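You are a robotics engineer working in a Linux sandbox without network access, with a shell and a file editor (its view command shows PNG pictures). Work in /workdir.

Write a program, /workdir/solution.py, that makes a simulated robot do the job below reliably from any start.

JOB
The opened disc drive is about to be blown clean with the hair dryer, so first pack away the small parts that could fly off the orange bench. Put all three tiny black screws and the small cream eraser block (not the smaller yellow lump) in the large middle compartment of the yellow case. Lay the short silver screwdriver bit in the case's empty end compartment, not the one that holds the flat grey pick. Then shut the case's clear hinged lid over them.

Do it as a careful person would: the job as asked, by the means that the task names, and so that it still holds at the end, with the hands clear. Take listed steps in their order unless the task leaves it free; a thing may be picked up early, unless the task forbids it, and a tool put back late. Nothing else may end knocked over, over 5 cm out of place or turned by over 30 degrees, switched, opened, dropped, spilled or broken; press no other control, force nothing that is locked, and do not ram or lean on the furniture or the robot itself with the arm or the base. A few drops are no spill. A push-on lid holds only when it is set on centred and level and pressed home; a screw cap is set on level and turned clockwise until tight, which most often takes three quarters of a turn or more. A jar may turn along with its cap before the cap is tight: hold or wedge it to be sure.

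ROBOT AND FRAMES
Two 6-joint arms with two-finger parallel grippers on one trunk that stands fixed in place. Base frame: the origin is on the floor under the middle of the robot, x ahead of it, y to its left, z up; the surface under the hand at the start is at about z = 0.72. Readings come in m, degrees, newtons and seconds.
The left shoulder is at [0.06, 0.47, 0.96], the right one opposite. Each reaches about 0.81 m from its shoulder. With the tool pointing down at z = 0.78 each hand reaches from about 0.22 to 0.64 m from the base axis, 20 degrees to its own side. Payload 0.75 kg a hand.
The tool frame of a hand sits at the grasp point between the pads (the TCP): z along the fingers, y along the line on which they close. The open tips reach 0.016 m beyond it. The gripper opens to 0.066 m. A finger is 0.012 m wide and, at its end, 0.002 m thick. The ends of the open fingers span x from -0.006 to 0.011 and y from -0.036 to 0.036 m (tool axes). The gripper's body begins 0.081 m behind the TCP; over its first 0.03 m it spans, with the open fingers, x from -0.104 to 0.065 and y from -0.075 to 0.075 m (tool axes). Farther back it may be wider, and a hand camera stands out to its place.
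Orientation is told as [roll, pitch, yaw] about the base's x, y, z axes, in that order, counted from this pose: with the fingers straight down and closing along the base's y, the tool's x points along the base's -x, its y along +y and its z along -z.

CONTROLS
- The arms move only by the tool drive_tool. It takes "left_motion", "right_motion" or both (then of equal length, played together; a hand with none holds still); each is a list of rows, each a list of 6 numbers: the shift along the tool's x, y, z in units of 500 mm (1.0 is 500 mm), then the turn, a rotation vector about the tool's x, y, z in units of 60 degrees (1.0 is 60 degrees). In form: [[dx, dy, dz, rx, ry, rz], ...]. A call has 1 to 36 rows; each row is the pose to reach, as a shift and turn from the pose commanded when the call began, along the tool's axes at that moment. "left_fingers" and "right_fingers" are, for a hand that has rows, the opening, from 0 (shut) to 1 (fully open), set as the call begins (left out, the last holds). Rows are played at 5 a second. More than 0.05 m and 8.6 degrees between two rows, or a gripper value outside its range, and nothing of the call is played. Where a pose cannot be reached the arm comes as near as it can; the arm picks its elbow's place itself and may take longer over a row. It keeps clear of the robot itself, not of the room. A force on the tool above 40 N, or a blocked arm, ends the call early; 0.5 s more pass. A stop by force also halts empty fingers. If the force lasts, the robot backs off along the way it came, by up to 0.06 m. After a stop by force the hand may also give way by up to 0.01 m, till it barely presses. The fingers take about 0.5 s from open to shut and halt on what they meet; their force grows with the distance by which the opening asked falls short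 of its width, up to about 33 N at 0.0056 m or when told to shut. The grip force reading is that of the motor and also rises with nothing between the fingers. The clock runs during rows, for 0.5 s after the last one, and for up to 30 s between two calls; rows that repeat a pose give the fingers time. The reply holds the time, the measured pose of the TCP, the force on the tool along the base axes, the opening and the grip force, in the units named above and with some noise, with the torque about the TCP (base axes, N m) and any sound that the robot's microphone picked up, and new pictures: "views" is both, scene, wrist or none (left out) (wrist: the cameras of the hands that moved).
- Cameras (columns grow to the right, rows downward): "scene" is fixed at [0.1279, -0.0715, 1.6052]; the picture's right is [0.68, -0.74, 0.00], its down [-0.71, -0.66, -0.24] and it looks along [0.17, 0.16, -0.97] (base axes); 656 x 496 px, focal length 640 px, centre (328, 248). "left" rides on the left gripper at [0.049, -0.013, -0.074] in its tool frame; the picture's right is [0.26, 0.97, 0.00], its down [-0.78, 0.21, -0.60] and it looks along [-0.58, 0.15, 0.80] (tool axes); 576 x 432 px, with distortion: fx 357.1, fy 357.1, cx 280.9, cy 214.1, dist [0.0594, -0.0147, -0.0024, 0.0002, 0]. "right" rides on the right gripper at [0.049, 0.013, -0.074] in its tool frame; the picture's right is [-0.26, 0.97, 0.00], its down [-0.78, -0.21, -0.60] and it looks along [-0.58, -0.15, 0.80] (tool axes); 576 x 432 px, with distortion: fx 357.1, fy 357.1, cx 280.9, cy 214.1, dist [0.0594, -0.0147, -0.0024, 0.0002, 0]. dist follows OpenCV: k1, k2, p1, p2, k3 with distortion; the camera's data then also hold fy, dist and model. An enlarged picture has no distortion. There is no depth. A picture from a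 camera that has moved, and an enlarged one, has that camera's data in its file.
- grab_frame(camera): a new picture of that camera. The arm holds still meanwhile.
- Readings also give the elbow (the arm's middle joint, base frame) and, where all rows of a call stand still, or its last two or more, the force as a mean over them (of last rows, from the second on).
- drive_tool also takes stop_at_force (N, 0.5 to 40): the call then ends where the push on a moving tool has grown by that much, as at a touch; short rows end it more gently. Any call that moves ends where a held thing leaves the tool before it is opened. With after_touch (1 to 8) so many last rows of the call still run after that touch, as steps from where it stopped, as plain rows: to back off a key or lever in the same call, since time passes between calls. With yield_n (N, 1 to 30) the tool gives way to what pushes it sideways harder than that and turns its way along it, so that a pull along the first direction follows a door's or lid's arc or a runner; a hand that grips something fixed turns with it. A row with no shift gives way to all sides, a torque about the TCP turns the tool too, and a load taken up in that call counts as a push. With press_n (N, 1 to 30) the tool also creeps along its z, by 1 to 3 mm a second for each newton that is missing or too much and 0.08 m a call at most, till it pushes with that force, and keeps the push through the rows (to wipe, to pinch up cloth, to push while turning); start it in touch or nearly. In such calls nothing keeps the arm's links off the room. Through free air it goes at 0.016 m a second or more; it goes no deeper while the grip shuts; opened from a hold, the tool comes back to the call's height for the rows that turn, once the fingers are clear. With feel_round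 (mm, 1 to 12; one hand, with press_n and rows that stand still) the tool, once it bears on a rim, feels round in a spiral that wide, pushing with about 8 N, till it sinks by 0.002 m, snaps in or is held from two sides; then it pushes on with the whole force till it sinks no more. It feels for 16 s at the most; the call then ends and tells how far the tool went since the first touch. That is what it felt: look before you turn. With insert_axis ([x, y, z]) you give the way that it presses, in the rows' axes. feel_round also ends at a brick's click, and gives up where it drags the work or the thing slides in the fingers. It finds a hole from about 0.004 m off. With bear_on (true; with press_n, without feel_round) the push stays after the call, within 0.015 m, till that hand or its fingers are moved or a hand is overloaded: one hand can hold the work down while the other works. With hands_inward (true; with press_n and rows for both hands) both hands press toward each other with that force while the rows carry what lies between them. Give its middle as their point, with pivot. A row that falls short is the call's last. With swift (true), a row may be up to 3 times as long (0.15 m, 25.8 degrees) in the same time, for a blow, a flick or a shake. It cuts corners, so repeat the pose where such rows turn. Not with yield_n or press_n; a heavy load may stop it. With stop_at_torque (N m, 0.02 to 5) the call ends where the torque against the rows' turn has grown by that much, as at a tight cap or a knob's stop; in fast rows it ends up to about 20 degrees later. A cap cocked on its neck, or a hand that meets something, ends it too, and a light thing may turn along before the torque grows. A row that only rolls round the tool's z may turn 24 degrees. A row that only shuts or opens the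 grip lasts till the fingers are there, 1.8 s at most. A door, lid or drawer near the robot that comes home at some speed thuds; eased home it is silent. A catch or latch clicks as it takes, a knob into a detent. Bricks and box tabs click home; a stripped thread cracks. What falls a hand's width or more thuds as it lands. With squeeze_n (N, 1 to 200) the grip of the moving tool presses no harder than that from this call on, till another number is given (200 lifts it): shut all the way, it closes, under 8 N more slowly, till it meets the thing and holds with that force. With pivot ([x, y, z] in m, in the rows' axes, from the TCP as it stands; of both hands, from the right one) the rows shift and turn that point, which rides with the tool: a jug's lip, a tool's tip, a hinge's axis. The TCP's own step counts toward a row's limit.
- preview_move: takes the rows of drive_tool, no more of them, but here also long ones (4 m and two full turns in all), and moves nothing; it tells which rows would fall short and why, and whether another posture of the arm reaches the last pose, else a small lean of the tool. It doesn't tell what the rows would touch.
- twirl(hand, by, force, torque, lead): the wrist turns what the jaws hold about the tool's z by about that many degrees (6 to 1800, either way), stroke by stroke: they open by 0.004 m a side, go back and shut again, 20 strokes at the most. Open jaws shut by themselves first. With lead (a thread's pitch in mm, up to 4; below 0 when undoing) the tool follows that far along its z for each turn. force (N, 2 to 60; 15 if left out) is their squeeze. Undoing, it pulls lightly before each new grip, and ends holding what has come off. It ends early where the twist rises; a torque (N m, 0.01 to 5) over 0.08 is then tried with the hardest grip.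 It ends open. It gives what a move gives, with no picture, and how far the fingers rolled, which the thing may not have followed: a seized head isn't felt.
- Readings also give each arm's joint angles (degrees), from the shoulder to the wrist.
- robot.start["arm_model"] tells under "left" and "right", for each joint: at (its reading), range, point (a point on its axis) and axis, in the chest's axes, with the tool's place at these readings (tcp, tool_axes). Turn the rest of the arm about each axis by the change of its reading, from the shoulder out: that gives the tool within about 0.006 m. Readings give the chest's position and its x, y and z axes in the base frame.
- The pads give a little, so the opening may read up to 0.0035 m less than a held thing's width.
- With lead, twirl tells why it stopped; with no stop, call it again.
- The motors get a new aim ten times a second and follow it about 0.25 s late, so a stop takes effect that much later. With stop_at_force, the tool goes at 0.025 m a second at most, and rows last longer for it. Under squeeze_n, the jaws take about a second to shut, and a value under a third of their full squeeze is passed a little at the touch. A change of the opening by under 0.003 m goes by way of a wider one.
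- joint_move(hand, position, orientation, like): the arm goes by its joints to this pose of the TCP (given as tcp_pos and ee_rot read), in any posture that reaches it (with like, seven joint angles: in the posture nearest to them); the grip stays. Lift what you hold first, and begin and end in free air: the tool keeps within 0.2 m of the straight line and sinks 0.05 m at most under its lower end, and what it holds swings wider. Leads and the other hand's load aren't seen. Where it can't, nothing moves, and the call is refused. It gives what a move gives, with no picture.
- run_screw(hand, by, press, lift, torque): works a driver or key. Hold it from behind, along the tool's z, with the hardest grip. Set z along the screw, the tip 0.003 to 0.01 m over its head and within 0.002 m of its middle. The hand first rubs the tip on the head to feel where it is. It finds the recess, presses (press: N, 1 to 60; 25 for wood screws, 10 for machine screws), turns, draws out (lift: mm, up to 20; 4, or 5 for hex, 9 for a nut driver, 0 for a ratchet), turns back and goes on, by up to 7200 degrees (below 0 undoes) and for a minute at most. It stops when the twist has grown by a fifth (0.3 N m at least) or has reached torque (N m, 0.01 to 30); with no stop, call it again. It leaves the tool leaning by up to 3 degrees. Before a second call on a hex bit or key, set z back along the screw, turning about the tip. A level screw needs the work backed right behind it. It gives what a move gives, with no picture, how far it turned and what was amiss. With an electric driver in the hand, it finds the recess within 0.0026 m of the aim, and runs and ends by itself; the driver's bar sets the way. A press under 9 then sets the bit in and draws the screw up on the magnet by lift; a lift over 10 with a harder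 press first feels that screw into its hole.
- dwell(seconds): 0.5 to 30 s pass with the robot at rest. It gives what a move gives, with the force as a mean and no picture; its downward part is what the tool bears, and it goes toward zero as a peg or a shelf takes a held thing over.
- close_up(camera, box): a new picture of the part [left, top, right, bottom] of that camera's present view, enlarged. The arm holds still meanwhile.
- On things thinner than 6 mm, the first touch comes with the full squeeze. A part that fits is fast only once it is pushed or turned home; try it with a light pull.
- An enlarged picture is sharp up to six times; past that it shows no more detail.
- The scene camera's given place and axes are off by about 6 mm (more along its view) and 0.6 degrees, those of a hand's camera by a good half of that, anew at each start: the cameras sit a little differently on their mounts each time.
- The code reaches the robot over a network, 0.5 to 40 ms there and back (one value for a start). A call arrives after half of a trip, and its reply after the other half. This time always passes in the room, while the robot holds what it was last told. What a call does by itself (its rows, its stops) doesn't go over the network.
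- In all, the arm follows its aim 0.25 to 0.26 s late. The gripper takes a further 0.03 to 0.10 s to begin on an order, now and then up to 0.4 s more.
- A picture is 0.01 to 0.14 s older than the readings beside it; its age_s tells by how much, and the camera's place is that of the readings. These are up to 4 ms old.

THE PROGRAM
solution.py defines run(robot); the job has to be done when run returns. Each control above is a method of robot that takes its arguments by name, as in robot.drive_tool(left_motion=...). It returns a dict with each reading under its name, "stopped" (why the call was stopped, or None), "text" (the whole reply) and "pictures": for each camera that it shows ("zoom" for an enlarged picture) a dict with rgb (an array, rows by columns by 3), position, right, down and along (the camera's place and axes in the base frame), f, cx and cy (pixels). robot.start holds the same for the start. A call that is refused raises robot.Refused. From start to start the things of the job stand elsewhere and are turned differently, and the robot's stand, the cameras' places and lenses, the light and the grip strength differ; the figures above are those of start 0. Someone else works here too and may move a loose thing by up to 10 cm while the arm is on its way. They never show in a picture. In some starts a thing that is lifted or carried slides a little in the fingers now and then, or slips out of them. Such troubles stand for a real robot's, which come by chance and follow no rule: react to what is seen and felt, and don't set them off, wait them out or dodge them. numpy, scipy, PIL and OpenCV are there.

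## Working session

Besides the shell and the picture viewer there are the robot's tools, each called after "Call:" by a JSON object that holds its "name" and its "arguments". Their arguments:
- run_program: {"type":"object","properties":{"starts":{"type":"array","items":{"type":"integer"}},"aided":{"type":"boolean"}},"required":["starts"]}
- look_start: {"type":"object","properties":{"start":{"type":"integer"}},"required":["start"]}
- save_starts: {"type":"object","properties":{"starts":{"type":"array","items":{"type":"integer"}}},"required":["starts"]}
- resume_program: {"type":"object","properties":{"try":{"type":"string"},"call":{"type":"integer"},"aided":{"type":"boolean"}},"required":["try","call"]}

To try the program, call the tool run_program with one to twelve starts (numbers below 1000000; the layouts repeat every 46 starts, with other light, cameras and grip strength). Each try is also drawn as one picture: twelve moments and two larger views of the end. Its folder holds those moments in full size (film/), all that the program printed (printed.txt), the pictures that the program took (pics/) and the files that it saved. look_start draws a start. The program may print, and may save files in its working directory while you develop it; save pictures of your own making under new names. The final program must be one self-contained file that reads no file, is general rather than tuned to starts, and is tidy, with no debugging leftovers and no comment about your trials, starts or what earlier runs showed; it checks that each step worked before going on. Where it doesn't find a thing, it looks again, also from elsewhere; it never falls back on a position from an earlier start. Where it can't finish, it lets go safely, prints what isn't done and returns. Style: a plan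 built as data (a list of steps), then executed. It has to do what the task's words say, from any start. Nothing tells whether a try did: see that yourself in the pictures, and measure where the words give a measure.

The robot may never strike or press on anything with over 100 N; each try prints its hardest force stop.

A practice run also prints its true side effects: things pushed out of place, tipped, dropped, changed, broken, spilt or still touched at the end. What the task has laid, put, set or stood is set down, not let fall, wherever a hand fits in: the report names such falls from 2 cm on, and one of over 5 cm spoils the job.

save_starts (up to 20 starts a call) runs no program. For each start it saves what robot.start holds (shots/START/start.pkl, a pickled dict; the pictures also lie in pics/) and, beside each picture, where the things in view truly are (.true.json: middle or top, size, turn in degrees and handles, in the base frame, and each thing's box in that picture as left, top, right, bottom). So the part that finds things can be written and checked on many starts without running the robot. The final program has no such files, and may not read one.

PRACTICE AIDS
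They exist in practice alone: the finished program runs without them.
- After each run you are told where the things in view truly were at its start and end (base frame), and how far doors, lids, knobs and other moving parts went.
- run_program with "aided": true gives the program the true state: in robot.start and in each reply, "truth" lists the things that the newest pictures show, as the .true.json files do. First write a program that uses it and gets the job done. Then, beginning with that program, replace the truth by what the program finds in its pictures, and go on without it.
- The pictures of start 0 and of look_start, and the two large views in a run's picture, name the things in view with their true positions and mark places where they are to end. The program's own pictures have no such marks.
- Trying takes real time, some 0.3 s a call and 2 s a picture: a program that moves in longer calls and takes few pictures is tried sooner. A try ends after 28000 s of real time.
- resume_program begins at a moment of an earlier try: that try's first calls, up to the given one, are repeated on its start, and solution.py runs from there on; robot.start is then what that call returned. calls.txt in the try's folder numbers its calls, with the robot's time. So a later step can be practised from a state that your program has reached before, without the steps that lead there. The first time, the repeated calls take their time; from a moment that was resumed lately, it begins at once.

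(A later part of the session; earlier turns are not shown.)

```bash
cd /workdir && cat parts/70_job.py
```

```text
# ---------------------------------------------------------------- the job

WORK_MIDDLE, WORK_HALF = (0.45, 0.0), (0.27, 0.46)
SEARCH_RADIUS = 0.4
MOST_MISSES = 3
SQUEEZE = 16


class Job:
    def __init__(self, robot):
        self.link = Link(robot)
        self.arms = {side: Arm(self.link, side) for side in ("left", "right")}
        self.scene_fix = None
        self.room = None
        self.parts = []
        self.missed = []
        self.tried = []
        self.taken, self.laid = Counter(), Counter()

    # ---- moving about

    def travel(self, arm, goal, gap, tolerance=6 * MM):
        """Take the empty hand to a pose; the fingers are set once they are well above the bench."""
        routes = list(high_routes(arm, goal))
        route = choose_route(arm, self.room, routes, min(gap, arm.gap)) if self.room else routes[0]
        if route is None:
            raise Trouble(f"the {arm.side} hand has no free way")
        if norm(tip_of(route[0]) - arm.tip()) > 12 * MM:
            arm.move(route[:1], 20 * MM, 12 * MM)
        if norm(tip_of(route[-2]) - tip_of(goal)) > MM:
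            arm.move(route[1:-1], gap=gap)
            arm.move([goal], 20 * MM, tolerance)
        else:
            arm.move(route[1:-1], tolerance=tolerance, gap=gap)

    def park(self, but=None):
        for arm in self.arms.values():
            home = pose([0.28, 0.4 * np.sign(arm.shoulder[1]), 0.98], DOWN)
            if arm is not but and norm(arm.tip() - tip_of(home)) > 40 * MM:
                self.travel(arm, home, FULL_GAP, 20 * MM)

    def carry_over(self, arm, goals, width):
        """Carry a held part to above the first of the poses to which a way is free; returns that pose."""
        for goal in goals:
            route = choose_route(arm, self.room, low_routes(arm, self.room.case, raised(goal, CARRY_HEIGHT)), width)
            if route:
                for station in route:
                    arm.move([station], 20 * MM, 5 * MM)
                return goal
        raise Trouble(f"the {arm.side} hand has no free way with its load")

    # ---- looking

    def scene_view(self, box=None):
        picture = self.link.picture("scene", box)
        return View(picture, (np.eye(4) if self.scene_fix is None else self.scene_fix) @ camera_of(picture))

    def locate_case(self, whole):
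        """The case and a close view of it; the first time, the camera's place is corrected to make it lie level."""
        guess = spot_case(whole)
        if guess is None:
            raise Trouble("the yellow case is not in view")
        close = self.scene_view(zoom_box(whole, square_round(guess[:3, 3], 85 * MM)))
        first = self.scene_fix is None
        spread = np.r_[20 * MM, 20 * MM, np.array([20 * MM, 0.6 * DEG, 0.6 * DEG]) * (1 if first else 0.01), 5 * DEG]
        fits = [fit_case(close, guess @ pose(rotation=turn(2, angle)), spread, 10 * MM, np.arange(-4, 5, 2) * DEG)
                for angle in (0, np.pi)]
        found, pieces = max(fits, key=lambda fit: inside_match(close, fit[0]))
        if len(pieces) < 40:
            raise Trouble("the rim of the case does not show")
        case = on_bench(found[:2, 3], yaw_of(found))
        if first:
            self.scene_fix = case @ invert(found)
            whole.camera, close.camera = self.scene_fix @ whole.camera, self.scene_fix @ close.camera
        return case, close

    def bench_views(self, whole, case):
        """Enlarged views that cover the bench round the case."""
        size = np.array(whole.rgb.shape[1::-1])
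        count = int(whole.pixel_size(case[:3, 3]) / (0.65 * MM)) + 1
        points = carry(on_bench(WORK_MIDDLE), plane_grid(*WORK_HALF, 20 * MM, 0)).reshape(-1, 3)
        tiles = np.unique(whole.project(points[norm(points - case[:3, 3]) < SEARCH_RADIUS]) * count // size, axis=0)
        boxes = [np.r_[np.maximum(tile * size / count - 4, 0), np.minimum((tile + 1) * size / count + 4, size)]
                 for tile in tiles if 0 <= tile.min() and tile.max() < count]
        return [self.scene_view([int(edge) for edge in box]) for box in boxes]

    def survey(self):
        """Map the bench with both arms out of the way."""
        self.park()
        whole = self.scene_view()
        case, close = self.locate_case(whole)
        lid_view = self.scene_view(zoom_box(whole, lid_corners(case, *np.arange(0, 181, 30) * DEG)))
        patch = Patch(self.bench_views(whole, case), on_bench(WORK_MIDDLE), *WORK_HALF, 0.5 * MM)
        self.room = Room(case, measure_lid(lid_view, case), patch, whole)
        self.parts = parts_beside(patch, whole, case, self.room.lid_angle) + parts_inside(close, case)

    def shoot_case(self, arm, posture):
        """A shot of the case from the viewpoint that comes nearest to a posture of the arm."""
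        case = self.room.case
        frames, _ = viewpoints(arm, case[:3, 3])
        frame = frames[norm(arm.joints_for(frames) - posture).argmin()] if len(frames) else arm.tool_at(posture)
        self.travel(arm, frame, FULL_GAP, 15 * MM)
        view, joints = arm.look(square_round(case[:3, 3], 85 * MM))
        found, pieces = fit_case(view, case, np.r_[[30 * MM] * 3, [6 * DEG] * 3], 55 * MM,
                                 np.arange(-14, 15, 2) * DEG, np.arange(0.91, 1.1, 0.03))
        if len(pieces) <= 25:
            raise Trouble("the rim of the case does not show")
        return Shot(view, joints, trace_rim(view, found, MM))

    def calibrate(self, side):
        """Find the errors of an arm's readings from six views of the case's rim; three more are in reserve."""
        arm, case, shots = self.arms[side], self.room.case, []
        self.park(but=arm)
        arm.errors = np.zeros_like(arm.errors)
        postures = arm.joints_for(viewpoints(arm, case[:3, 3])[0])
        if len(postures) < 9:
            raise Trouble(f"the {side} camera cannot get near the case")
        postures = postures[spread_out(postures * [2, 2, 1, 2, 2, 1], int(np.abs(postures[:, 5]).argmin()), 9)]
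        for posture in [*sorted(postures[:6], key=lambda joints: -joints[5]), *postures[6:]]:
            with suppress(Trouble):
                shots.append(self.shoot_case(arm, posture))
                fit_errors(arm, case, shots, 2.0)
            if len(shots) == 6:
                break
        if len(shots) < 5 or refine_errors(arm, case, shots) < 5:
            raise Trouble(f"the {side} camera's views of the case do not agree")
        self.park()
        if norm(self.locate_case(self.scene_view())[0][:3, 3] - case[:3, 3]) > 3 * MM:
            raise Trouble("the case has moved meanwhile")

    def look_from_hand(self, arm, frame, target):
        """Add what a hand camera sees round a point to the known parts."""
        self.park(but=arm)
        self.travel(arm, frame, FULL_GAP, 15 * MM)
        view, _ = arm.look(square_round(target, 90 * MM))
        patch = Patch([view], on_bench(target), 0.12, 0.12, 0.3 * MM)
        found = parts_beside(patch, view, self.room.case, self.room.lid_angle)
        if norm(target - self.room.case[:3, 3]) < MM:
            found += parts_inside(view, self.room.case)
        self.parts += [part for part in found if not any(map(part.matches, self.parts))]

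    def lookouts(self, target, count):
        """Arms and poses for looks at a point, the first from straight above."""
        options = [(arm, frame, toward) for arm in self.arms.values() for frame, toward in zip(*viewpoints(arm, target))
                   if toward[2] > 0.8]
        ways = np.array([toward for _, _, toward in options])
        for k in spread_out(ways, int(ways[:, 2].argmax()), count) if options else ():
            yield *options[k][:2], target

    def search(self, enough, widely):
        """Look into the case with the hands, and then over the bench round it, until enough has been seen."""
        middle = self.room.case[:3, 3]
        targets = carry(on_bench(WORK_MIDDLE), plane_grid(0.15, 0.3, 0.15, 0)).reshape(-1, 3) if widely else ()
        targets = sorted((target for target in targets if not self.room.is_built_up(target)),
                         key=lambda target: norm(target - middle))
        for lookout in itertools.chain(self.lookouts(middle, 3), *(self.lookouts(target, 1) for target in targets)):
            if enough():
                return
            with suppress(Trouble):
                self.look_from_hand(*lookout)

    def find_again(self, arm, part):
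        """The part as the hand camera sees it from close by."""
        half = part.kind.length / 2 + 25 * MM
        view, _ = arm.look(square_round(part.centre, half))
        patch = Patch([view], on_bench(part.centre), half + 10 * MM, half + 10 * MM, 0.2 * MM, part.in_case)
        for other in sorted(patch.parts(), key=lambda other: norm(other.centre - part.centre)):
            if other.kind is part.kind and norm(other.centre - part.centre) < (5 * MM if part.in_case else 14 * MM):
                if part.kind is SCREW:
                    other, likeness = fit_screw(view, replace(other, yaw=part.yaw))
                else:
                    likeness = np.cos(4 * wrap(other.yaw - part.yaw, np.pi)) * (np.cos(other.yaw - part.yaw) ** 2 > 0.5)
                if likeness > 0.65:
                    return replace(other, yaw=part.yaw + wrap(other.yaw - part.yaw, np.pi))
        raise Trouble(f"the {part.kind.name} is not where it was seen")

    def sight_case(self, arm):
        """The case as the hand camera sees it from close by."""
        view, _ = arm.look(carry(self.room.case, CASE_CORNERS))
        inside = Patch([view], shifted(self.room.case, UP * (RIM - PART_HEIGHT / 2)), 62 * MM, 34 * MM, MM)
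        bench_showing = np.sum((inside.morph(inside.tint, cv2.MORPH_OPEN, 6 * MM) > 0.26) & inside.clear)
        view.clear[:] = 1
        spread = np.r_[2 * MM, 2 * MM, 0.5 * MM, 0.2 * DEG, 0.2 * DEG, 1.5 * DEG]
        found, pieces = refine_case(view, self.room.case, spread, trace_rim(view, self.room.case, 4 * MM))
        if len(pieces) < 8 or bench_showing > 250:
            raise Trouble("the case is not where it was seen")
        return found

    # ---- handling a part

    def approach(self, part, spot):
        """Bring an open hand over a part; the grip is chosen anew if it lies otherwise than it seemed from afar."""
        self.room.take_out(part)
        for _ in range(3):
            grip = plan_grip(self.arms.values(), self.room, part, spot, self.tried)
            self.tried.append(grip.touching())
            self.park(but=grip.arm)
            self.travel(grip.arm, backed_off(grip.touching(), HOVER), grip.width + GRASP_ROOM, 3.5 * MM)
            part = self.find_again(grip.arm, part)
            if part.upright == grip.part.upright and abs(part.yaw - grip.part.yaw) < 15 * DEG:
                return replace(grip, part=part)
            self.tried.pop()
        raise Trouble(f"the views of the {part.kind.name} do not agree")

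    def straddle(self, grip):
        """Feel for the surface on both sides of the part and bring the open fingers to the height of the grip."""
        arm, touching = grip.arm, grip.touching()
        arm.move([backed_off(touching, 13 * MM)], 6 * MM, 2.5 * MM)
        arm.move([shifted(touching, UP * 4.5 * MM)], 3 * MM, np.array([1.5, 1.5, 2.5]) * MM)
        arm.feel_down(touching, 6 * MM, 2.5 * MM)
        grip.surface = arm.tip()[2] - tip_of(touching)[2]
        if grip.surface > 6.5 * MM:
            raise Trouble(f"the fingers do not get down beside the {grip.part.kind.name}")
        if grip.part.upright:
            arm.settle(grip.holding())

    def check_hold(self, grip):
        if not grip.arm.holds_something() or not -4.5 * MM < grip.arm.read("finger_gap") - grip.width < 3 * MM:
            raise Trouble(f"the {grip.part.kind.name} is not properly in the fingers")

    def lift(self, grip):
        arm, part = grip.arm, grip.part
        if part.kind is SCREW:
            arm.nip(pressing=not part.upright)
        else:
            arm.set_fingers(0, 6, pressing=True, squeeze_n=SQUEEZE)
        self.taken[part.kind] += 1
        arm.move([raised(grip.holding(), CARRY_HEIGHT, True)], 6 * MM, 5 * MM)
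        self.check_hold(grip)

    def lay(self, grip, spot):
        arm = grip.arm
        release = self.carry_over(arm, plan_releases(grip, self.room, spot)[0][:12], grip.width)
        release = self.sight_case(arm) @ invert(self.room.case) @ shifted(release, UP * max(grip.surface, 0))
        arm.move([raised(release, RIM + 5 * MM + grip.height)], 5 * MM, np.array([1.2, 1.2, 2.5]) * MM)
        self.check_hold(grip)
        arm.glide([release], 3 * MM)
        tip, goal = arm.tip(), tip_of(release)
        if norm((tip - goal)[:2]) > 6 * MM or tip[2] > max(goal[2], BENCH_Z + RIM) + 3 * MM:
            raise Trouble(f"the {grip.part.kind.name} does not go into its compartment")
        arm.let_go()
        self.laid[grip.part.kind] += 1
        arm.glide([raised(release, CARRY_HEIGHT)], 4 * MM)

    def put_back(self, grip):
        """Set down what the fingers hold, if possible where it came from."""
        arm, grasp = grip.arm, grip.holding()
        with suppress(Trouble):
            if norm(arm.tip() - tip_of(grasp)) > 50 * MM:
                arm.move([raised(arm.tool(), CARRY_HEIGHT)], 6 * MM)
                self.carry_over(arm, [raised(grasp, CARRY_HEIGHT, True)], arm.read("finger_gap"))
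            arm.move([backed_off(grasp, 8 * MM)], 6 * MM)
        with suppress(Trouble):
            arm.feel_down(arm.tool(), arm.tip()[2] - BENCH_Z)

    def transfer(self, part, spot):
        try:
            grip = self.approach(part, spot)
        except Trouble:
            self.missed.append(part)
            raise
        self.straddle(grip)
        try:
            self.lift(grip)
            self.lay(grip, spot)
        except Trouble:
            if grip.arm.holds_something():
                self.put_back(grip)
            grip.arm.let_go()
            raise

    # ---- the steps

    def loose(self, kind):
        """Parts that are still to be packed, the surest first, without those that the hands keep missing."""
        misses = {part: sum(map(part.matches, self.missed)) for part in self.parts}
        parts = [part for part in self.parts if part.kind is kind and not part.packed and misses[part] < MOST_MISSES]
        return sorted(parts, key=lambda part: part.doubt + 0.3 * misses[part])

    def packed(self, kind):
        return [part for part in self.parts if part.kind is kind and part.packed]

    def free_spot(self, kind):
        """The spot that is farthest from the packed parts of its kind: parts that touch cannot be counted."""
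        places = [carry(invert(self.room.case), part.centre)[:2] / MM for part in self.packed(kind)]
        return max(kind.spots, key=lambda spot: min((norm(place - spot[:2]) for place in places), default=0))

    def show_in_case(self, kind, number):
        return min(len(self.packed(kind)), self.taken[kind]) >= number

    def are_gone(self, kind, number):
        return len(self.loose(kind)) <= len(kind.spots) - number

    def are_packed(self, kind, number):
        """A part that has been laid in the case may be hidden by a rib or a wall; it counts if it is nowhere else."""
        return self.show_in_case(kind, number) or (self.laid[kind] >= number and self.are_gone(kind, number))

    def dismiss_look_alikes(self, kind):
        """With all parts of a kind in the case, whatever else looks like one is something different."""
        if self.show_in_case(kind, len(kind.spots)):
            self.missed += MOST_MISSES * self.loose(kind)

    def pack(self, kind, number):
        self.dismiss_look_alikes(kind)
        self.search(lambda: self.loose(kind) or self.show_in_case(kind, number), widely=True)
        if self.loose(kind) and not (self.show_in_case(kind, number) and self.are_gone(kind, number)):
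            self.transfer(self.loose(kind)[0], self.free_spot(kind))
            self.survey()
            self.search(lambda: self.show_in_case(kind, number), widely=False)
        if not self.are_packed(kind, number):
            raise Trouble(f"the {kind.name} is not in its compartment")
        self.tried = []
        self.dismiss_look_alikes(kind)

    def check_contents(self, kind):
        number = len(kind.spots)
        self.search(lambda: self.show_in_case(kind, number), widely=True)
        if not self.are_packed(kind, number):
            self.pack(kind, number)

    def shut_lid(self):
        arm, arc = plan_lid_push(list(self.arms.values()), self.room)
        self.park(but=arm)
        self.travel(arm, arc[0], 0, 3 * MM)
        clicks, self.room.lid_angle = self.link.clicks, 0.0
        arm.glide(arc[1:], 5 * MM)
        for firmness in (4 * MM, 10 * MM):
            if self.link.clicks == clicks:
                arm.feel_down(arc[-1], 15 * MM, firmness)
        caught = self.link.clicks > clicks or arm.tip()[2] < tip_of(arc[-1])[2] + 4 * MM
        arm.glide([raised(arc[-1], 45 * MM)], 5 * MM)
        self.survey()
        if not caught or self.room.lid_angle > 12 * DEG:
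            raise Trouble("the lid has not caught")


@dataclass(frozen=True)
class Step:
    what: str
    action: Callable
    arguments: tuple = ()
    tries: int = 3


PLAN = [
    Step("map the bench", Job.survey),
    Step("calibrate the left arm", Job.calibrate, ("left",)),
    Step("calibrate the right arm", Job.calibrate, ("right",)),
    Step("put the first screw in the middle compartment", Job.pack, (SCREW, 1), tries=15),
    Step("put the second screw in the middle compartment", Job.pack, (SCREW, 2), tries=15),
    Step("put the third screw in the middle compartment", Job.pack, (SCREW, 3), tries=15),
    Step("put the eraser in the middle compartment", Job.pack, (ERASER, 1), tries=10),
    Step("lay the bit in the empty end compartment", Job.pack, (BIT, 1), tries=10),
    Step("check that the screws are still in the case", Job.check_contents, (SCREW,), tries=15),
    Step("check that the eraser is still in the case", Job.check_contents, (ERASER,), tries=8),
    Step("check that the bit is still in the case", Job.check_contents, (BIT,), tries=8),
    Step("shut the lid", Job.shut_lid),
    Step("take the hands clear", Job.park),
]


def carry_out(job, step):
    """Whether the step worked; after each failure the arms withdraw and the bench is mapped anew."""
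    for _ in range(step.tries):
        try:
            step.action(job, *step.arguments)
            return True
        except Trouble as trouble:
            print(f"Could not {step.what} at this attempt: {trouble}.")
        with suppress(Trouble):
            job.survey()
    return False


def run(robot):
    job = Job(robot)
    for number, step in enumerate(PLAN):
        if not carry_out(job, step):
            print("Not done: " + "; ".join(left.what for left in PLAN[number:]) + ".")
            return
    print("The screws, the eraser and the bit are packed and the lid is shut.")
```

```bash
cd /workdir && cat > dev/t_g17.py <<'E'
import glob,collections,numpy as np
R=[]
for f in sorted(glob.glob('runs/052_*/dev.txt')):
    for l in open(f):
        if ' TRY ' in l:
            d=eval(l.split(' TRY ',1)[1],{'np':np}); d['run']=f.split('/')[1]; R.append(d)
for m in ['plain','stair','soft','stairsoft','wide','shut']:
    r=[d for d in R if d['mode']==m]
    print(m,len(r),'ok',sum(d['ok'] for d in r),'there',sum(d['there'] for d in r), collections.Counter(d['why'] for d in r), 'dt',np.round(np.percentile([d['dt'] for d in r],[0,50,100]),2))
    for d in r[:8]: print('    ',d['pitch'],d['seq'],d['dt'])
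for d in R:
    if not d['ok'] or not d['there']: print(d)
E
python dev/t_g17.py | cut -c1-220
```

```text
plain 53 ok 42 there 52 Counter({'': 52, 'left': 1}) dt [0.  1.2 1.7]
     0 [(2.0, 3.2), (2.0, 2.9)] 1.3
     0 [(2.0, 2.3), (2.0, 2.6)] 0.8
     0 [] 0
     0 [(1.8, 3.3), (2.0, 3.1)] 1.2
     0 [(1.8, 3.2), (2.0, 3.0)] 1.3
     0 [(1.8, 3.4), (2.0, 3.3)] 1.3
     0 [(2.0, 2.2), (2.0, 3.2)] 1.2
     0 [(1.8, 2.7), (1.8, 2.9)] 1.3
stair 55 ok 38 there 53 Counter({'': 53, 'left': 2}) dt [0.7 1.2 2.5]
     0 [(8.5, 0.0), (4.7, 0.1), (1.3, 24.2), (2.0, 4.0)] 1.4
     0 [(9.2, 0.0), (4.3, 0.1), (1.8, 1.5), (16.0, 0.1)] 1.2
     0 [(9.7, 0.0), (5.0, 0.0), (1.8, 2.5), (2.0, 2.6)] 2.0
     0 [(9.7, 0.1), (5.5, 0.0), (2.0, 2.1), (2.0, 2.9)] 1.4
     0 [(9.7, 0.1), (5.3, 0.0), (2.0, 1.3), (15.0, 0.3)] 1.2
     0 [(8.3, 0.0), (4.5, 0.1), (2.0, 0.4), (2.0, 3.2)] 1.2
     0 [(9.5, 0.0), (4.5, 0.1), (3.5, 0.2), (1.8, 3.3)] 1.2
     0 [(9.7, 0.1), (5.0, 0.1), (2.2, 0.1), (2.2, 0.1)] 1.2
soft 63 ok 55 there 62 Counter({'': 62, 'left': 1}) dt [0.7 1.2 2.4]
     0 [(1.8, 5.7), (1.8, 5.7)] 1.3
     0 [(1.0, 15.7), (1.8, 3.2)] 1.3
     0 [(1.8, 3.1), (1.8, 3.1)] 2.4
     0 [(1.8, 3.0), (1.8, 3.0)] 1.9
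     0 [(1.8, 3.5), (1.8, 4.3)] 1.3
     0 [(1.8, 5.8), (1.8, 5.7)] 1.3
     0 [(1.8, 5.4), (1.8, 5.6)] 1.5
     0 [(1.8, 5.9), (1.8, 5.3)] 1.3
stairsoft 69 ok 58 there 66 Counter({'': 64, 'left': 5}) dt [0.  1.2 1.7]
     0 [(9.2, 0.0), (4.7, 0.1), (1.3, 0.1), (1.3, 0.0)] 1.3
     0 [(7.7, 0.0), (5.5, 0.0), (11.0, 0.1), (2.0, 3.2)] 1.5
     0 [(8.0, 0.0), (5.5, 0.1), (2.0, 3.7), (2.0, 3.4)] 1.2
     0 [(7.7, 0.1), (5.5, 0.0), (2.0, 2.5), (2.0, 2.2)] 1.2
     0 [(9.5, 0.1), (5.3, 0.0), (2.2, 0.0), (2.0, 0.1)] 1.3
     0 [(8.5, 0.0), (5.7, 0.1), (3.7, 0.5), (2.0, 3.0)] 1.3
     0 [(7.7, 0.1), (6.7, 0.1), (1.5, 5.8)] 1.3
     0 [(7.7, 0.1), (6.0, 0.1), (2.0, 3.2), (2.0, 2.9)] 1.4
wide 62 ok 9 there 57 Counter({'': 62}) dt [0.7 1.2 1.4]
     0 [(2.2, 0.1), (2.2, 0.6)] 1.2
     0 [(2.2, 1.0), (2.2, 0.4)] 1.2
     0 [(2.0, 0.8), (2.0, 1.2)] 1.3
     0 [(2.2, 0.2), (2.2, 0.2)] 1.2
     0 [(2.5, 0.2), (2.5, 0.1)] 0.7
     0 [(2.0, 1.6), (2.0, 1.6)] 1.2
     0 [(2.2, 0.2), (2.2, 0.2)] 0.7
     0 [(2.5, 0.0), (2.5, 0.1)] 1.2
shut 52 ok 51 there 52 Counter({'': 51, 'force': 1}) dt [0.  1.2 1.4]
     0 [(1.5, 11.1), (1.5, 12.2), (1.5, 11.6)] 1.3
     0 [(1.8, 4.6), (1.8, 4.5), (1.8, 4.5)] 1.2
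     0 [(1.3, 12.7), (1.3, 12.7), (1.3, 13.0)] 1.2
     0 [(1.5, 4.3), (1.8, 4.5), (1.8, 4.5)] 0.8
     0 [(1.0, 20.8), (1.8, 3.9), (1.8, 3.9)] 1.3
     0 [] 0
     0 [(1.5, 11.6), (1.5, 11.2), (1.5, 11.4)] 1.3
     0 [(1.0, 23.6), (1.8, 3.6), (1.8, 3.9)] 1.3
{'k': 54, 'mode': 'wide', 'pitch': 0, 'seq': [(2.2, 0.1), (2.2, 0.6)], 'dt': 1.2, 'why': '', 'ok': False, 'there': True, 'run': '052_start124'}
{'k': 59, 'mode': 'stairsoft', 'pitch': 0, 'seq': [(9.2, 0.0), (4.7, 0.1), (1.3, 0.1), (1.3, 0.0)], 'dt': 1.3, 'why': '', 'ok': False, 'there': False, 'run': '052_start124'}
{'k': 124, 'mode': 'wide', 'pitch': 0, 'seq': [(2.2, 1.0), (2.2, 0.4)], 'dt': 1.2, 'why': '', 'ok': False, 'there': True, 'run': '052_start124'}
{'k': 141, 'mode': 'wide', 'pitch': 0, 'seq': [(2.0, 0.8), (2.0, 1.2)], 'dt': 1.3, 'why': '', 'ok': False, 'there': False, 'run': '052_start124'}
{'k': 204, 'mode': 'wide', 'pitch': 0, 'seq': [(2.2, 0.2), (2.2, 0.2)], 'dt': 1.2, 'why': '', 'ok': False, 'there': True, 'run': '052_start124'}
{'k': 210, 'mode': 'wide', 'pitch': 0, 'seq': [(2.5, 0.2), (2.5, 0.1)], 'dt': 0.7, 'why': '', 'ok': False, 'there': True, 'run': '052_start124'}
{'k': 230, 'mode': 'wide', 'pitch': 0, 'seq': [(2.2, 0.2), (2.2, 0.2)], 'dt': 0.7, 'why': '', 'ok': False, 'there': True, 'run': '052_start124'}
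{'k': 235, 'mode': 'wide', 'pitch': 0, 'seq': [(2.5, 0.0), (2.5, 0.1)], 'dt': 1.2, 'why': '', 'ok': False, 'there': True, 'run': '052_start124'}
{'k': 243, 'mode': 'wide', 'pitch': 0, 'seq': [(2.7, 0.0), (2.7, 0.1)], 'dt': 1.3, 'why': '', 'ok': False, 'there': True, 'run': '052_start124'}
{'k': 247, 'mode': 'wide', 'pitch': 0, 'seq': [(2.0, 0.7), (2.0, 0.4)], 'dt': 1.3, 'why': '', 'ok': False, 'there': True, 'run': '052_start124'}
{'k': 260, 'mode': 'stairsoft', 'pitch': 0, 'seq': [(9.5, 0.1), (5.3, 0.0), (2.2, 0.0), (2.0, 0.1)], 'dt': 1.3, 'why': '', 'ok': False, 'there': True, 'run': '052_start124'}
{'k': 275, 'mode': 'stairsoft', 'pitch': 0, 'seq': [(7.7, 0.1), (6.7, 0.1), (1.5, 5.8)], 'dt': 1.3, 'why': 'left', 'ok': False, 'there': True, 'run': '052_start124'}
{'k': 288, 'mode': 'plain', 'pitch': 0, 'seq': [], 'dt': 0, 'why': 'left', 'ok': False, 'there': True, 'run': '052_start124'}
{'k': 302, 'mode': 'wide', 'pitch': 0, 'seq': [(2.0, 1.6), (2.0, 1.1)], 'dt': 1.3, 'why': '', 'ok': False, 'there': True, 'run': '052_start124'}
{'k': 333, 'mode': 'stair', 'pitch': 0, 'seq': [(9.2, 0.0), (4.3, 0.1), (1.8, 1.5), (16.0, 0.1)], 'dt': 1.2, 'why': '', 'ok': False, 'there': True, 'run': '052_start124'}
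{'k': 379, 'mode': 'stair', 'pitch': 0, 'seq': [(9.7, 0.1), (5.3, 0.0), (2.0, 1.3), (15.0, 0.3)], 'dt': 1.2, 'why': '', 'ok': False, 'there': True, 'run': '052_start124'}
{'k': 398, 'mode': 'wide', 'pitch': 0, 'seq': [(2.0, 0.8), (2.0, 0.7)], 'dt': 1.2, 'why': '', 'ok': False, 'there': True, 'run': '052_start124'}
{'k': 476, 'mode': 'wide', 'pitch': 0, 'seq': [(2.0, 0.4), (2.0, 0.2)], 'dt': 1.3, 'why': '', 'ok': False, 'there': True, 'run': '052_start124'}
{'k': 482, 'mode': 'shut', 'pitch': 0, 'seq': [], 'dt': 0, 'why': 'force', 'ok': False, 'there': True, 'run': '052_start124'}
{'k': 496, 'mode': 'wide', 'pitch': 0, 'seq': [(2.0, 0.2), (2.0, 0.1)], 'dt': 1.3, 'why': '', 'ok': False, 'there': True, 'run': '052_start124'}
{'k': 548, 'mode': 'stair', 'pitch': 0, 'seq': [(9.7, 0.1), (5.0, 0.1), (2.2, 0.1), (2.2, 0.1)], 'dt': 1.2, 'why': '', 'ok': False, 'there': True, 'run': '052_start124'}
{'k': 578, 'mode': 'stair', 'pitch': 0, 'seq': [(9.5, 0.0), (4.5, 0.0), (2.2, 0.0), (2.2, 0.0)], 'dt': 1.2, 'why': '', 'ok': False, 'there': True, 'run': '052_start124'}
{'k': 584, 'mode': 'soft', 'pitch': 0, 'seq': [(2.5, 0.0), (2.5, 0.1)], 'dt': 1.4, 'why': '', 'ok': False, 'there': True, 'run': '052_start124'}
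{'k': 664, 'mode': 'wide', 'pitch': 0, 'seq': [(2.0, 0.9), (2.0, 0.7)], 'dt': 1.2, 'why': '', 'ok': False, 'there': True, 'run': '052_start124'}
{'k': 687, 'mode': 'wide', 'pitch': 0, 'seq': [(2.0, 0.8), (2.0, 0.8)], 'dt': 1.2, 'why': '', 'ok': False, 'there': False, 'run': '052_start124'}
{'k': 736, 'mode': 'wide', 'pitch': 0, 'seq': [(2.0, 0.9), (2.0, 0.7)], 'dt': 0.9, 'why': '', 'ok': False, 'there': True, 'run': '052_start124'}
{'k': 743, 'mode': 'wide', 'pitch': 0, 'seq': [(2.0, 0.2), (2.0, 0.5)], 'dt': 1.2, 'why': '', 'ok': False, 'there': True, 'run': '052_start124'}
{'k': 747, 'mode': 'wide', 'pitch': 0, 'seq': [(2.0, 0.0), (2.0, 0.1)], 'dt': 0.8, 'why': '', 'ok': False, 'there': True, 'run': '052_start124'}
{'k': 761, 'mode': 'wide', 'pitch': 0, 'seq': [(2.2, 0.1), (2.2, 0.1)], 'dt': 0.7, 'why': '', 'ok': False, 'there': True, 'run': '052_start124'}
{'k': 780, 'mode': 'soft', 'pitch': 0, 'seq': [(1.8, 0.0), (2.2, 0.1)], 'dt': 1.4, 'why': '', 'ok': False, 'there': True, 'run': '052_start124'}
{'k': 828, 'mode': 'wide', 'pitch': 0, 'seq': [(2.0, 0.1), (2.0, 0.3)], 'dt': 1.2, 'why': '', 'ok': False, 'there': True, 'run': '052_start124'}
{'k': 860, 'mode': 'wide', 'pitch': 0, 'seq': [(2.0, 0.8), (2.0, 0.6)], 'dt': 0.7, 'why': '', 'ok': False, 'there': True, 'run': '052_start124'}
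{'k': 864, 'mode': 'plain', 'pitch': 0, 'seq': [(2.0, 0.0), (2.0, 0.2)], 'dt': 1.0, 'why': '', 'ok': False, 'there': True, 'run': '052_start124'}
{'k': 884, 'mode': 'wide', 'pitch': 0, 'seq': [(2.0, 1.0), (2.0, 0.8)], 'dt': 0.7, 'why': '', 'ok': False, 'there': True, 'run': '052_start124'}
{'k': 899, 'mode': 'wide', 'pitch': 0, 'seq': [(2.0, 0.2), (2.0, 1.0)], 'dt': 1.2, 'why': '', 'ok': False, 'there': True, 'run': '052_start124'}
{'k': 946, 'mode': 'wide', 'pitch': 0, 'seq': [(2.0, 0.6), (2.0, 1.0)], 'dt': 0.7, 'why': '', 'ok': False, 'there': True, 'run': '052_start124'}
{'k': 950, 'mode': 'wide', 'pitch': 0, 'seq': [(2.0, 0.2), (2.0, 0.1)], 'dt': 1.3, 'why': '', 'ok': False, 'there': False, 'run': '052_start124'}
{'k': 1015, 'mode': 'wide', 'pitch': 0, 'seq': [(2.0, 0.6), (2.0, 1.3)], 'dt': 1.3, 'why': '', 'ok': True, 'there': False, 'run': '052_start124'}
{'k': 227, 'mode': 'stairsoft', 'pitch': -5, 'seq': [(7.6, 0.1), (5.3, 0.1), (2.2, 0.1), (2.2, 0.0)], 'dt': 1.2, 'why': '', 'ok': False, 'there': True, 'run': '052_start143'}
{'k': 234, 'mode': 'wide', 'pitch': -5, 'seq': [(2.5, 0.0), (2.5, 0.0)], 'dt': 1.1, 'why': '', 'ok': False, 'there': True, 'run': '052_start143'}
{'k': 268, 'mode': 'soft', 'pitch': 0, 'seq': [(1.1, 16.3), (2.2, 0.0)], 'dt': 1.2, 'why': '', 'ok': False, 'there': True, 'run': '052_start143'}
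{'k': 272, 'mode': 'plain', 'pitch': 0, 'seq': [(2.2, 0.1), (2.2, 0.1)], 'dt': 0.8, 'why': '', 'ok': False, 'there': True, 'run': '052_start143'}
{'k': 305, 'mode': 'stairsoft', 'pitch': 0, 'seq': [(7.9, 0.0), (4.5, 0.0), (2.2, 0.0), (2.2, 0.0)], 'dt': 1.2, 'why': '', 'ok': False, 'there': True, 'run': '052_start143'}
{'k': 360, 'mode': 'wide', 'pitch': 0, 'seq': [(1.9, 0.8), (1.9, 0.6)], 'dt': 1.2, 'why': '', 'ok': False, 'there': True, 'run': '052_start143'}
{'k': 364, 'mode': 'wide', 'pitch': 0, 'seq': [(2.1, 0.2), (2.1, 0.0)], 'dt': 1.3, 'why': '', 'ok': False, 'there': True, 'run': '052_start143'}
{'k': 368, 'mode': 'wide', 'pitch': 0, 'seq': [(2.1, 0.1), (2.1, 0.1)], 'dt': 1.1, 'why': '', 'ok': False, 'there': True, 'run': '052_start143'}
{'k': 372, 'mode': 'plain', 'pitch': 0, 'seq': [(2.2, 0.1), (2.2, 0.0)], 'dt': 0.8, 'why': '', 'ok': False, 'there': True, 'run': '052_start143'}
{'k': 376, 'mode': 'wide', 'pitch': 0, 'seq': [(2.5, 0.2), (2.5, 0.0)], 'dt': 1.0, 'why': '', 'ok': False, 'there': True, 'run': '052_start143'}
{'k': 494, 'mode': 'stairsoft', 'pitch': -5, 'seq': [(7.6, 0.1), (4.6, 0.0)], 'dt': 0, 'why': 'left', 'ok': False, 'there': True, 'run': '052_start143'}
{'k': 546, 'mode': 'wide', 'pitch': -5, 'seq': [(1.9, 2.5), (1.9, 1.2)], 'dt': 1.2, 'why': '', 'ok': False, 'there': True, 'run': '052_start143'}
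{'k': 592, 'mode': 'wide', 'pitch': -5, 'seq': [(1.9, 1.5), (1.9, 0.6)], 'dt': 0.7, 'why': '', 'ok': False, 'there': True, 'run': '052_start143'}
{'k': 628, 'mode': 'wide', 'pitch': -5, 'seq': [(1.9, 0.6), (1.9, 0.8)], 'dt': 1.3, 'why': '', 'ok': False, 'there': True, 'run': '052_start143'}
{'k': 751, 'mode': 'stair', 'pitch': 0, 'seq': [(9.6, 0.0), (4.6, 0.1), (2.2, 0.1), (2.2, 0.1)], 'dt': 1.2, 'why': '', 'ok': False, 'there': True, 'run': '052_start143'}
{'k': 781, 'mode': 'wide', 'pitch': 0, 'seq': [(1.9, 1.4), (1.9, 1.1)], 'dt': 1.3, 'why': '', 'ok': False, 'there': True, 'run': '052_start143'}
{'k': 812, 'mode': 'wide', 'pitch': 0, 'seq': [(1.9, 0.5), (1.9, 0.8)], 'dt': 1.2, 'why': '', 'ok': False, 'there': True, 'run': '052_start143'}
{'k': 835, 'mode': 'wide', 'pitch': 0, 'seq': [(2.1, 0.2), (2.1, 0.0)], 'dt': 1.2, 'why': '', 'ok': False, 'there': True, 'run': '052_start143'}
{'k': 908, 'mode': 'stairsoft', 'pitch': -5, 'seq': [(8.1, 0.2), (4.8, 0.1), (14.9, 0.4), (2.2, 0.1)], 'dt': 1.2, 'why': '', 'ok': False, 'there': True, 'run': '052_start143'}
{'k': 915, 'mode': 'wide', 'pitch': -5, 'seq': [(2.1, 0.3), (2.1, 0.1)], 'dt': 1.2, 'why': '', 'ok': False, 'there': True, 'run': '052_start143'}
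{'k': 932, 'mode': 'stairsoft', 'pitch': -5, 'seq': [(7.6, 0.0), (4.3, 0.1), (15.1, 0.3), (6.5, 0.1)], 'dt': 1.2, 'why': '', 'ok': False, 'there': True, 'run': '052_start143'}
{'k': 941, 'mode': 'plain', 'pitch': -5, 'seq': [(2.2, 0.2), (2.2, 0.1)], 'dt': 1.2, 'why': '', 'ok': False, 'there': True, 'run': '052_start143'}
{'k': 953, 'mode': 'wide', 'pitch': -5, 'seq': [(1.9, 0.9), (1.9, 0.7)], 'dt': 1.2, 'why': '', 'ok': False, 'there': True, 'run': '052_start143'}
{'k': 969, 'mode': 'stair', 'pitch': -5, 'seq': [(9.7, 0.0), (5.3, 0.0), (2.1, 0.4), (1.9, 0.1)], 'dt': 1.2, 'why': '', 'ok': False, 'there': True, 'run': '052_start143'}
{'k': 979, 'mode': 'wide', 'pitch': -5, 'seq': [(2.1, 0.5), (2.1, 0.5)], 'dt': 1.2, 'why': '', 'ok': False, 'there': True, 'run': '052_start143'}
{'k': 993, 'mode': 'wide', 'pitch': -5, 'seq': [(2.5, 0.0), (2.5, 0.1)], 'dt': 1.2, 'why': '', 'ok': False, 'there': False, 'run': '052_start143'}
{'k': 1116, 'mode': 'wide', 'pitch': 0, 'seq': [(1.9, 0.9), (1.9, 0.9)], 'dt': 1.2, 'why': '', 'ok': False, 'there': True, 'run': '052_start143'}
{'k': 1147, 'mode': 'wide', 'pitch': 0, 'seq': [(1.9, 1.2), (1.9, 0.9)], 'dt': 0.8, 'why': '', 'ok': False, 'there': True, 'run': '052_start143'}
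{'k': 1179, 'mode': 'stairsoft', 'pitch': 0, 'seq': [(7.6, 0.1), (5.0, 0.1)], 'dt': 0, 'why': 'left', 'ok': False, 'there': False, 'run': '052_start143'}
{'k': 59, 'mode': 'stair', 'pitch': -10, 'seq': [(9.5, 0.0), (5.4, 0.1), (2.0, 13.0)], 'dt': 1.2, 'why': 'left', 'ok': False, 'there': True, 'run': '052_start147'}
{'k': 87, 'mode': 'stair', 'pitch': -10, 'seq': [(9.5, 0.1), (4.9, 0.0), (2.4, 0.1), (2.4, 0.7)], 'dt': 1.2, 'why': '', 'ok': False, 'there': True, 'run': '052_start147'}
{'k': 115, 'mode': 'stair', 'pitch': -10, 'seq': [(9.5, 0.1), (5.6, 0.0), (2.4, 0.0), (2.4, 0.6)], 'dt': 1.2, 'why': '', 'ok': False, 'there': True, 'run': '052_start147'}
{'k': 137, 'mode': 'wide', 'pitch': -10, 'seq': [(2.0, 0.6), (2.0, 0.6)], 'dt': 0.7, 'why': '', 'ok': False, 'there': True, 'run': '052_start147'}
{'k': 152, 'mode': 'stairsoft', 'pitch': -10, 'seq': [(7.7, 0.0), (4.9, 0.1)], 'dt': 0, 'why': 'left', 'ok': False, 'there': True, 'run': '052_start147'}
{'k': 162, 'mode': 'soft', 'pitch': -10, 'seq': [(1.0, 27.4), (14.5, 0.1)], 'dt': 1.2, 'why': '', 'ok': False, 'there': True, 'run': '052_start147'}
{'k': 252, 'mode': 'plain', 'pitch': -10, 'seq': [(2.4, 0.2), (2.4, 0.0)], 'dt': 1.3, 'why': '', 'ok': False, 'there': True, 'run': '052_start147'}
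{'k': 349, 'mode': 'stair', 'pitch': 0, 'seq': [(9.9, 0.2), (5.8, 0.1), (0.9, 31.0), (2.4, 0.0)], 'dt': 1.3, 'why': '', 'ok': False, 'there': True, 'run': '052_start147'}
{'k': 387, 'mode': 'plain', 'pitch': 0, 'seq': [(2.4, 0.0), (2.4, 0.1)], 'dt': 1.2, 'why': '', 'ok': False, 'there': True, 'run': '052_start147'}
{'k': 410, 'mode': 'stair', 'pitch': 0, 'seq': [(9.9, 0.1), (5.6, 0.1), (0.0, 24.4), (2.0, 0.0)], 'dt': 1.3, 'why': '', 'ok': False, 'there': False, 'run': '052_start147'}
{'k': 465, 'mode': 'soft', 'pitch': 0, 'seq': [(0.0, 11.6), (2.0, 0.0)], 'dt': 1.2, 'why': '', 'ok': False, 'there': False, 'run': '052_start147'}
{'k': 500, 'mode': 'stair', 'pitch': -10, 'seq': [(8.5, 0.0), (4.9, 0.0), (2.0, 0.0), (2.0, 0.0)], 'dt': 1.2, 'why': '', 'ok': False, 'there': True, 'run': '052_start147'}
{'k': 586, 'mode': 'stair', 'pitch': -10, 'seq': [(9.4, 0.1), (4.4, 0.1), (1.5, 29.8)], 'dt': 1.2, 'why': 'left', 'ok': False, 'there': False, 'run': '052_start147'}
{'k': 649, 'mode': 'wide', 'pitch': 0, 'seq': [(2.2, 0.9), (2.2, 1.2)], 'dt': 1.2, 'why': '', 'ok': False, 'there': True, 'run': '052_start147'}
{'k': 683, 'mode': 'wide', 'pitch': 0, 'seq': [(2.4, 0.1), (2.4, 0.4)], 'dt': 0.7, 'why': '', 'ok': False, 'there': True, 'run': '052_start147'}
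{'k': 721, 'mode': 'stairsoft', 'pitch': 0, 'seq': [(10.2, 0.1), (6.0, 0.0), (1.9, 3.8), (1.9, 4.1)], 'dt': 1.2, 'why': '', 'ok': True, 'there': False, 'run': '052_start147'}
{'k': 756, 'mode': 'wide', 'pitch': -10, 'seq': [(2.0, 1.5), (2.0, 1.2)], 'dt': 1.3, 'why': '', 'ok': False, 'there': True, 'run': '052_start147'}
{'k': 768, 'mode': 'wide', 'pitch': -10, 'seq': [(2.0, 0.6), (2.0, 0.5)], 'dt': 0.7, 'why': '', 'ok': False, 'there': True, 'run': '052_start147'}
{'k': 776, 'mode': 'wide', 'pitch': -10, 'seq': [(2.0, 0.3), (2.0, 0.2)], 'dt': 1.2, 'why': '', 'ok': False, 'there': True, 'run': '052_start147'}
{'k': 780, 'mode': 'wide', 'pitch': -10, 'seq': [(2.0, 0.1), (2.0, 0.1)], 'dt': 0.9, 'why': '', 'ok': False, 'there': True, 'run': '052_start147'}
{'k': 841, 'mode': 'plain', 'pitch': -10, 'seq': [(2.4, 0.0), (2.4, 0.1)], 'dt': 1.3, 'why': '', 'ok': False, 'there': False, 'run': '052_start147'}
{'k': 872, 'mode': 'plain', 'pitch': 0, 'seq': [(0.9, 30.6), (15.0, 0.4)], 'dt': 1.2, 'why': '', 'ok': False, 'there': True, 'run': '052_start147'}
{'k': 877, 'mode': 'soft', 'pitch': 0, 'seq': [(1.9, 25.8)], 'dt': 1.2, 'why': 'left', 'ok': False, 'there': True, 'run': '052_start147'}
{'k': 886, 'mode': 'stairsoft', 'pitch': 0, 'seq': [(10.0, 0.1), (4.1, 0.1), (2.0, 2.7)], 'dt': 1.3, 'why': 'left', 'ok': False, 'there': True, 'run': '052_start147'}
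{'k': 897, 'mode': 'stair', 'pitch': 0, 'seq': [(9.5, 0.1), (5.4, 0.1), (1.2, 30.6), (2.4, 0.2)], 'dt': 1.2, 'why': '', 'ok': False, 'there': True, 'run': '052_start147'}
{'k': 930, 'mode': 'plain', 'pitch': 0, 'seq': [(2.2, 0.1), (2.2, 0.1)], 'dt': 1.2, 'why': '', 'ok': False, 'there': True, 'run': '052_start147'}
{'k': 934, 'mode': 'wide', 'pitch': 0, 'seq': [(2.6, 0.0), (2.6, 0.1)], 'dt': 1.4, 'why': '', 'ok': False, 'there': True, 'run': '052_start147'}
{'k': 948, 'mode': 'stair', 'pitch': 0, 'seq': [(9.7, 0.1), (5.3, 0.0), (2.4, 0.1), (2.4, 0.0)], 'dt': 1.5, 'why': '', 'ok': False, 'there': True, 'run': '052_start147'}
{'k': 954, 'mode': 'wide', 'pitch': 0, 'seq': [(2.6, 0.0), (2.6, 0.0)], 'dt': 1.0, 'why': '', 'ok': False, 'there': True, 'run': '052_start147'}
{'k': 963, 'mode': 'wide', 'pitch': 0, 'seq': [(2.0, 1.8), (2.0, 1.2)], 'dt': 1.2, 'why': '', 'ok': False, 'there': True, 'run': '052_start147'}
{'k': 970, 'mode': 'soft', 'pitch': 0, 'seq': [(1.9, 0.5), (2.4, 0.0)], 'dt': 1.2, 'why': '', 'ok': False, 'there': True, 'run': '052_start147'}
{'k': 1004, 'mode': 'plain', 'pitch': -10, 'seq': [(2.4, 0.0), (2.4, 0.1)], 'dt': 1.2, 'why': '', 'ok': False, 'there': True, 'run': '052_start147'}
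{'k': 1042, 'mode': 'soft', 'pitch': -10, 'seq': [(1.0, 28.6), (2.0, 0.0)], 'dt': 1.3, 'why': '', 'ok': False, 'there': True, 'run': '052_start147'}
{'k': 1140, 'mode': 'stair', 'pitch': -10, 'seq': [(9.9, 0.0), (6.1, 0.1), (2.2, 0.0), (2.2, 0.1)], 'dt': 1.2, 'why': '', 'ok': False, 'there': True, 'run': '052_start147'}
{'k': 1159, 'mode': 'wide', 'pitch': -10, 'seq': [(2.6, 0.1), (2.6, 0.1)], 'dt': 0.7, 'why': '', 'ok': False, 'there': True, 'run': '052_start147'}
{'k': 1195, 'mode': 'stair', 'pitch': -10, 'seq': [(9.7, 0.0), (5.4, 0.1), (1.4, 30.0), (2.4, 0.1)], 'dt': 1.3, 'why': '', 'ok': False, 'there': True, 'run': '052_start147'}
```

```bash
cd /workdir && cat > dev/t_g17b.py <<'E'
import glob,collections,numpy as np
R=[]
for f in sorted(glob.glob('runs/052_*/dev.txt')):
    for l in open(f):
        if ' TRY ' in l:
            d=eval(l.split(' TRY ',1)[1],{'np':np}); d['run']=f.split('/')[1]; R.append(d)
for run in sorted({d['run'] for d in R}):
    print(run, ' | '.join(f"{d['pitch']}:"+' '.join(f'{a}/{b:.0f}' for a,b in d['seq']) for d in R if d['run']==run and d['mode']=='shut'))
for m in ['plain','stair','soft','stairsoft','wide','shut']:
    r=[d for d in R if d['mode']==m]
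    print(m,len(r),'hi',sum(max([b for a,b in d['seq']]+[0])>9 for d in r),'left',sum(d['why']=='left' for d in r),'gone',sum(not d['there'] for d in r))
E
python dev/t_g17b.py; cat dev/g15.py; cat dev/build.sh; cat dev/hooks.py 2>/dev/null | head -60
```

```text
052_start124 0:1.5/11 1.5/12 1.5/12 | 0:1.8/5 1.8/4 1.8/4 | 0:1.3/13 1.3/13 1.3/13 | 0:1.5/4 1.8/4 1.8/4 | 0:1.0/21 1.8/4 1.8/4 | 0: | 0:1.5/12 1.5/11 1.5/11 | 0:1.0/24 1.8/4 1.8/4 | 0:1.3/24 1.8/4 1.8/4 | 0:1.5/9 1.5/9 1.5/8 | 0:4.3/0 1.8/4 1.8/4 | 0:1.5/5 1.8/4 1.8/4 | 0:1.5/6 1.8/3 1.8/4 | 0:1.3/23 1.8/4 1.8/4
052_start143 -5:1.1/28 1.1/28 1.1/28 | -5:1.6/5 1.6/4 1.6/5 | -5:1.5/5 1.1/28 1.8/4 | -5:1.1/17 1.2/17 1.2/17 | -5:1.1/28 1.8/4 1.8/4 | -5:1.1/28 1.8/3 1.8/4 | 0:1.3/12 1.3/12 1.3/12 | 0:1.5/9 1.5/10 1.5/10 | -5:1.5/8 1.1/28 1.1/28 | -5:1.6/5 1.6/5 1.6/5 | -5:1.6/5 1.6/5 1.6/4 | 0:1.1/28 1.1/28 1.1/28 | 0:1.1/23 1.6/5 1.6/4 | -5:1.1/28 1.8/4 1.8/4 | -5:1.1/28 1.1/28 1.1/28 | -5:1.3/14 1.3/14 1.3/14 | 0:1.3/27 1.1/28 1.1/28 | 0:1.6/5 1.6/5 1.6/4
052_start147 -10:1.5/6 0.9/31 0.9/31 | -10:1.5/6 0.9/31 0.9/32 | 0:1.4/7 0.9/31 0.9/31 | 0:1.0/31 0.9/31 0.9/31 | 0:0.9/31 0.9/31 0.9/31 | 0:1.0/31 0.9/31 0.9/31 | 0:1.0/30 0.9/31 0.9/31 | -10:1.4/15 1.4/15 1.4/15 | -10:1.0/31 0.9/31 0.9/31 | -10:1.4/30 0.9/31 0.9/32 | -10:1.0/30 0.9/31 0.9/31 | 0:1.0/24 1.7/6 1.7/5 | 0:1.2/31 0.9/32 0.9/31 | 0:1.0/12 1.4/13 1.4/13 | 0:1.2/18 1.2/18 1.2/18 | 0:1.4/14 1.4/15 1.4/14 | 0:1.2/12 1.4/13 1.4/13 | -10:1.2/30 0.9/32 0.9/31 | -10:1.0/31 0.9/31 0.9/31 | -10:1.0/30 0.9/31 0.9/31
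plain 53 hi 1 left 1 gone 1
stair 55 hi 9 left 2 gone 2
soft 63 hi 9 left 1 gone 1
stairsoft 69 hi 1 left 5 gone 3
wide 62 hi 0 left 0 gone 5
shut 52 hi 41 left 0 gone 0

def trial(robot):
    job = Job(robot); job.survey(); job.calibrate('left'); job.calibrate('right')
    rng = np.random.default_rng(int(abs(job.room.case[0, 3]) * 1e5))
    part = None; used = []; lying = 0
    for n in range(130):
        if len(LOG) > 1900: break
        try:
            if part is None or n % 12 == 0:
                if n: job.survey()
                ps = sorted((p for p in job.loose(SCREW) if p.doubt < .5 and not p.in_case and not any(norm(p.centre - u) < 8 * MM for u in used)), key=lambda p: p.centre[1])
                if not ps: break
                part = ps[n // 12 % len(ps)]
            job.tried = job.tried[-1:] if rng.random() < .4 else []
            try: grip = job.approach(part, SCREW.spots[0])
            except Trouble: job.missed += [part] * 2; raise
            arm = grip.arm; part = grip.part
            if not part.upright:
                lying += 1
                if lying % 7 == 0: used.append(part.centre); part = None; continue
            k0 = len(LOG)
            job.straddle(grip)
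            floor = tip_of(grip.holding())[2] - grip.height
            R = grip.rotation; hx = unit(R[:, 0] * [1, 1, 0]); hy = unit(R[:, 1] * [1, 1, 0])
            k = len(LOG) - 1; t0 = arm.tip(); why = ''; after = None; t1 = t0
            try:
                arm.nip(not part.upright); t1 = arm.tip()
                if n % 5 == 4 and n > 40 or arm.read('finger_gap') > 2.3 * MM or not part.upright:
                    here = arm.tool(); arm.glide([backed_off(here, 7 * MM)], 6 * MM); after = (round(arm.read('finger_gap') / MM, 1), arm.read('finger_force')); arm.glide([here], 3 * MM)
            except Trouble as t: why = 'left' if 'held' in str(t) else 'nothing' if 'nothing' in str(t) else str(t)[-80:]
            ok = not why and arm.holds_something()
            seq = [(round(e[2][arm.side + '_finger_gap'] / MM, 1), round(e[2][arm.side + '_finger_force'], 1)) for e in LOG[k + 1:] if 'squeeze_n' in e[1]]
            if not ok: arm.look(square_round(part.centre, 25 * MM))
            say('TRY', repr(dict(k=k, n=k - k0, ok=bool(ok), up=part.upright, pitch=round(grip.pitch / DEG), roll=round(grip.roll / DEG), h=round(float(t0[2] - floor) / MM, 1), want=round(float(grip.height) / MM, 1), surface=round(float(grip.surface) / MM, 1),
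                off=(np.array([hx, hy]) @ (tip_of(grip.holding()) - t0) / MM).round(1).tolist(), d=(np.array([hx, hy, UP]) @ (t1 - t0) / MM).round(1).tolist(), xy=(part.centre[:2] / MM).round(1).tolist(), hx=hx[:2].round(2).tolist(), side=arm.side, seq=seq, why=why, after=after)))
            arm.set_fingers(grip.width + GRASP_ROOM, 2, True, squeeze_n=200)
            arm.glide([backed_off(grip.holding(), HOVER)], 10 * MM)
            if not ok: part = None
        except Trouble:
            part = None
cd /workdir; cat parts/*.py > src.py
if [ "$1" = final ]; then cp src.py solution.py; else cat src.py dev/wrap.py $1 > solution.py; fi
```

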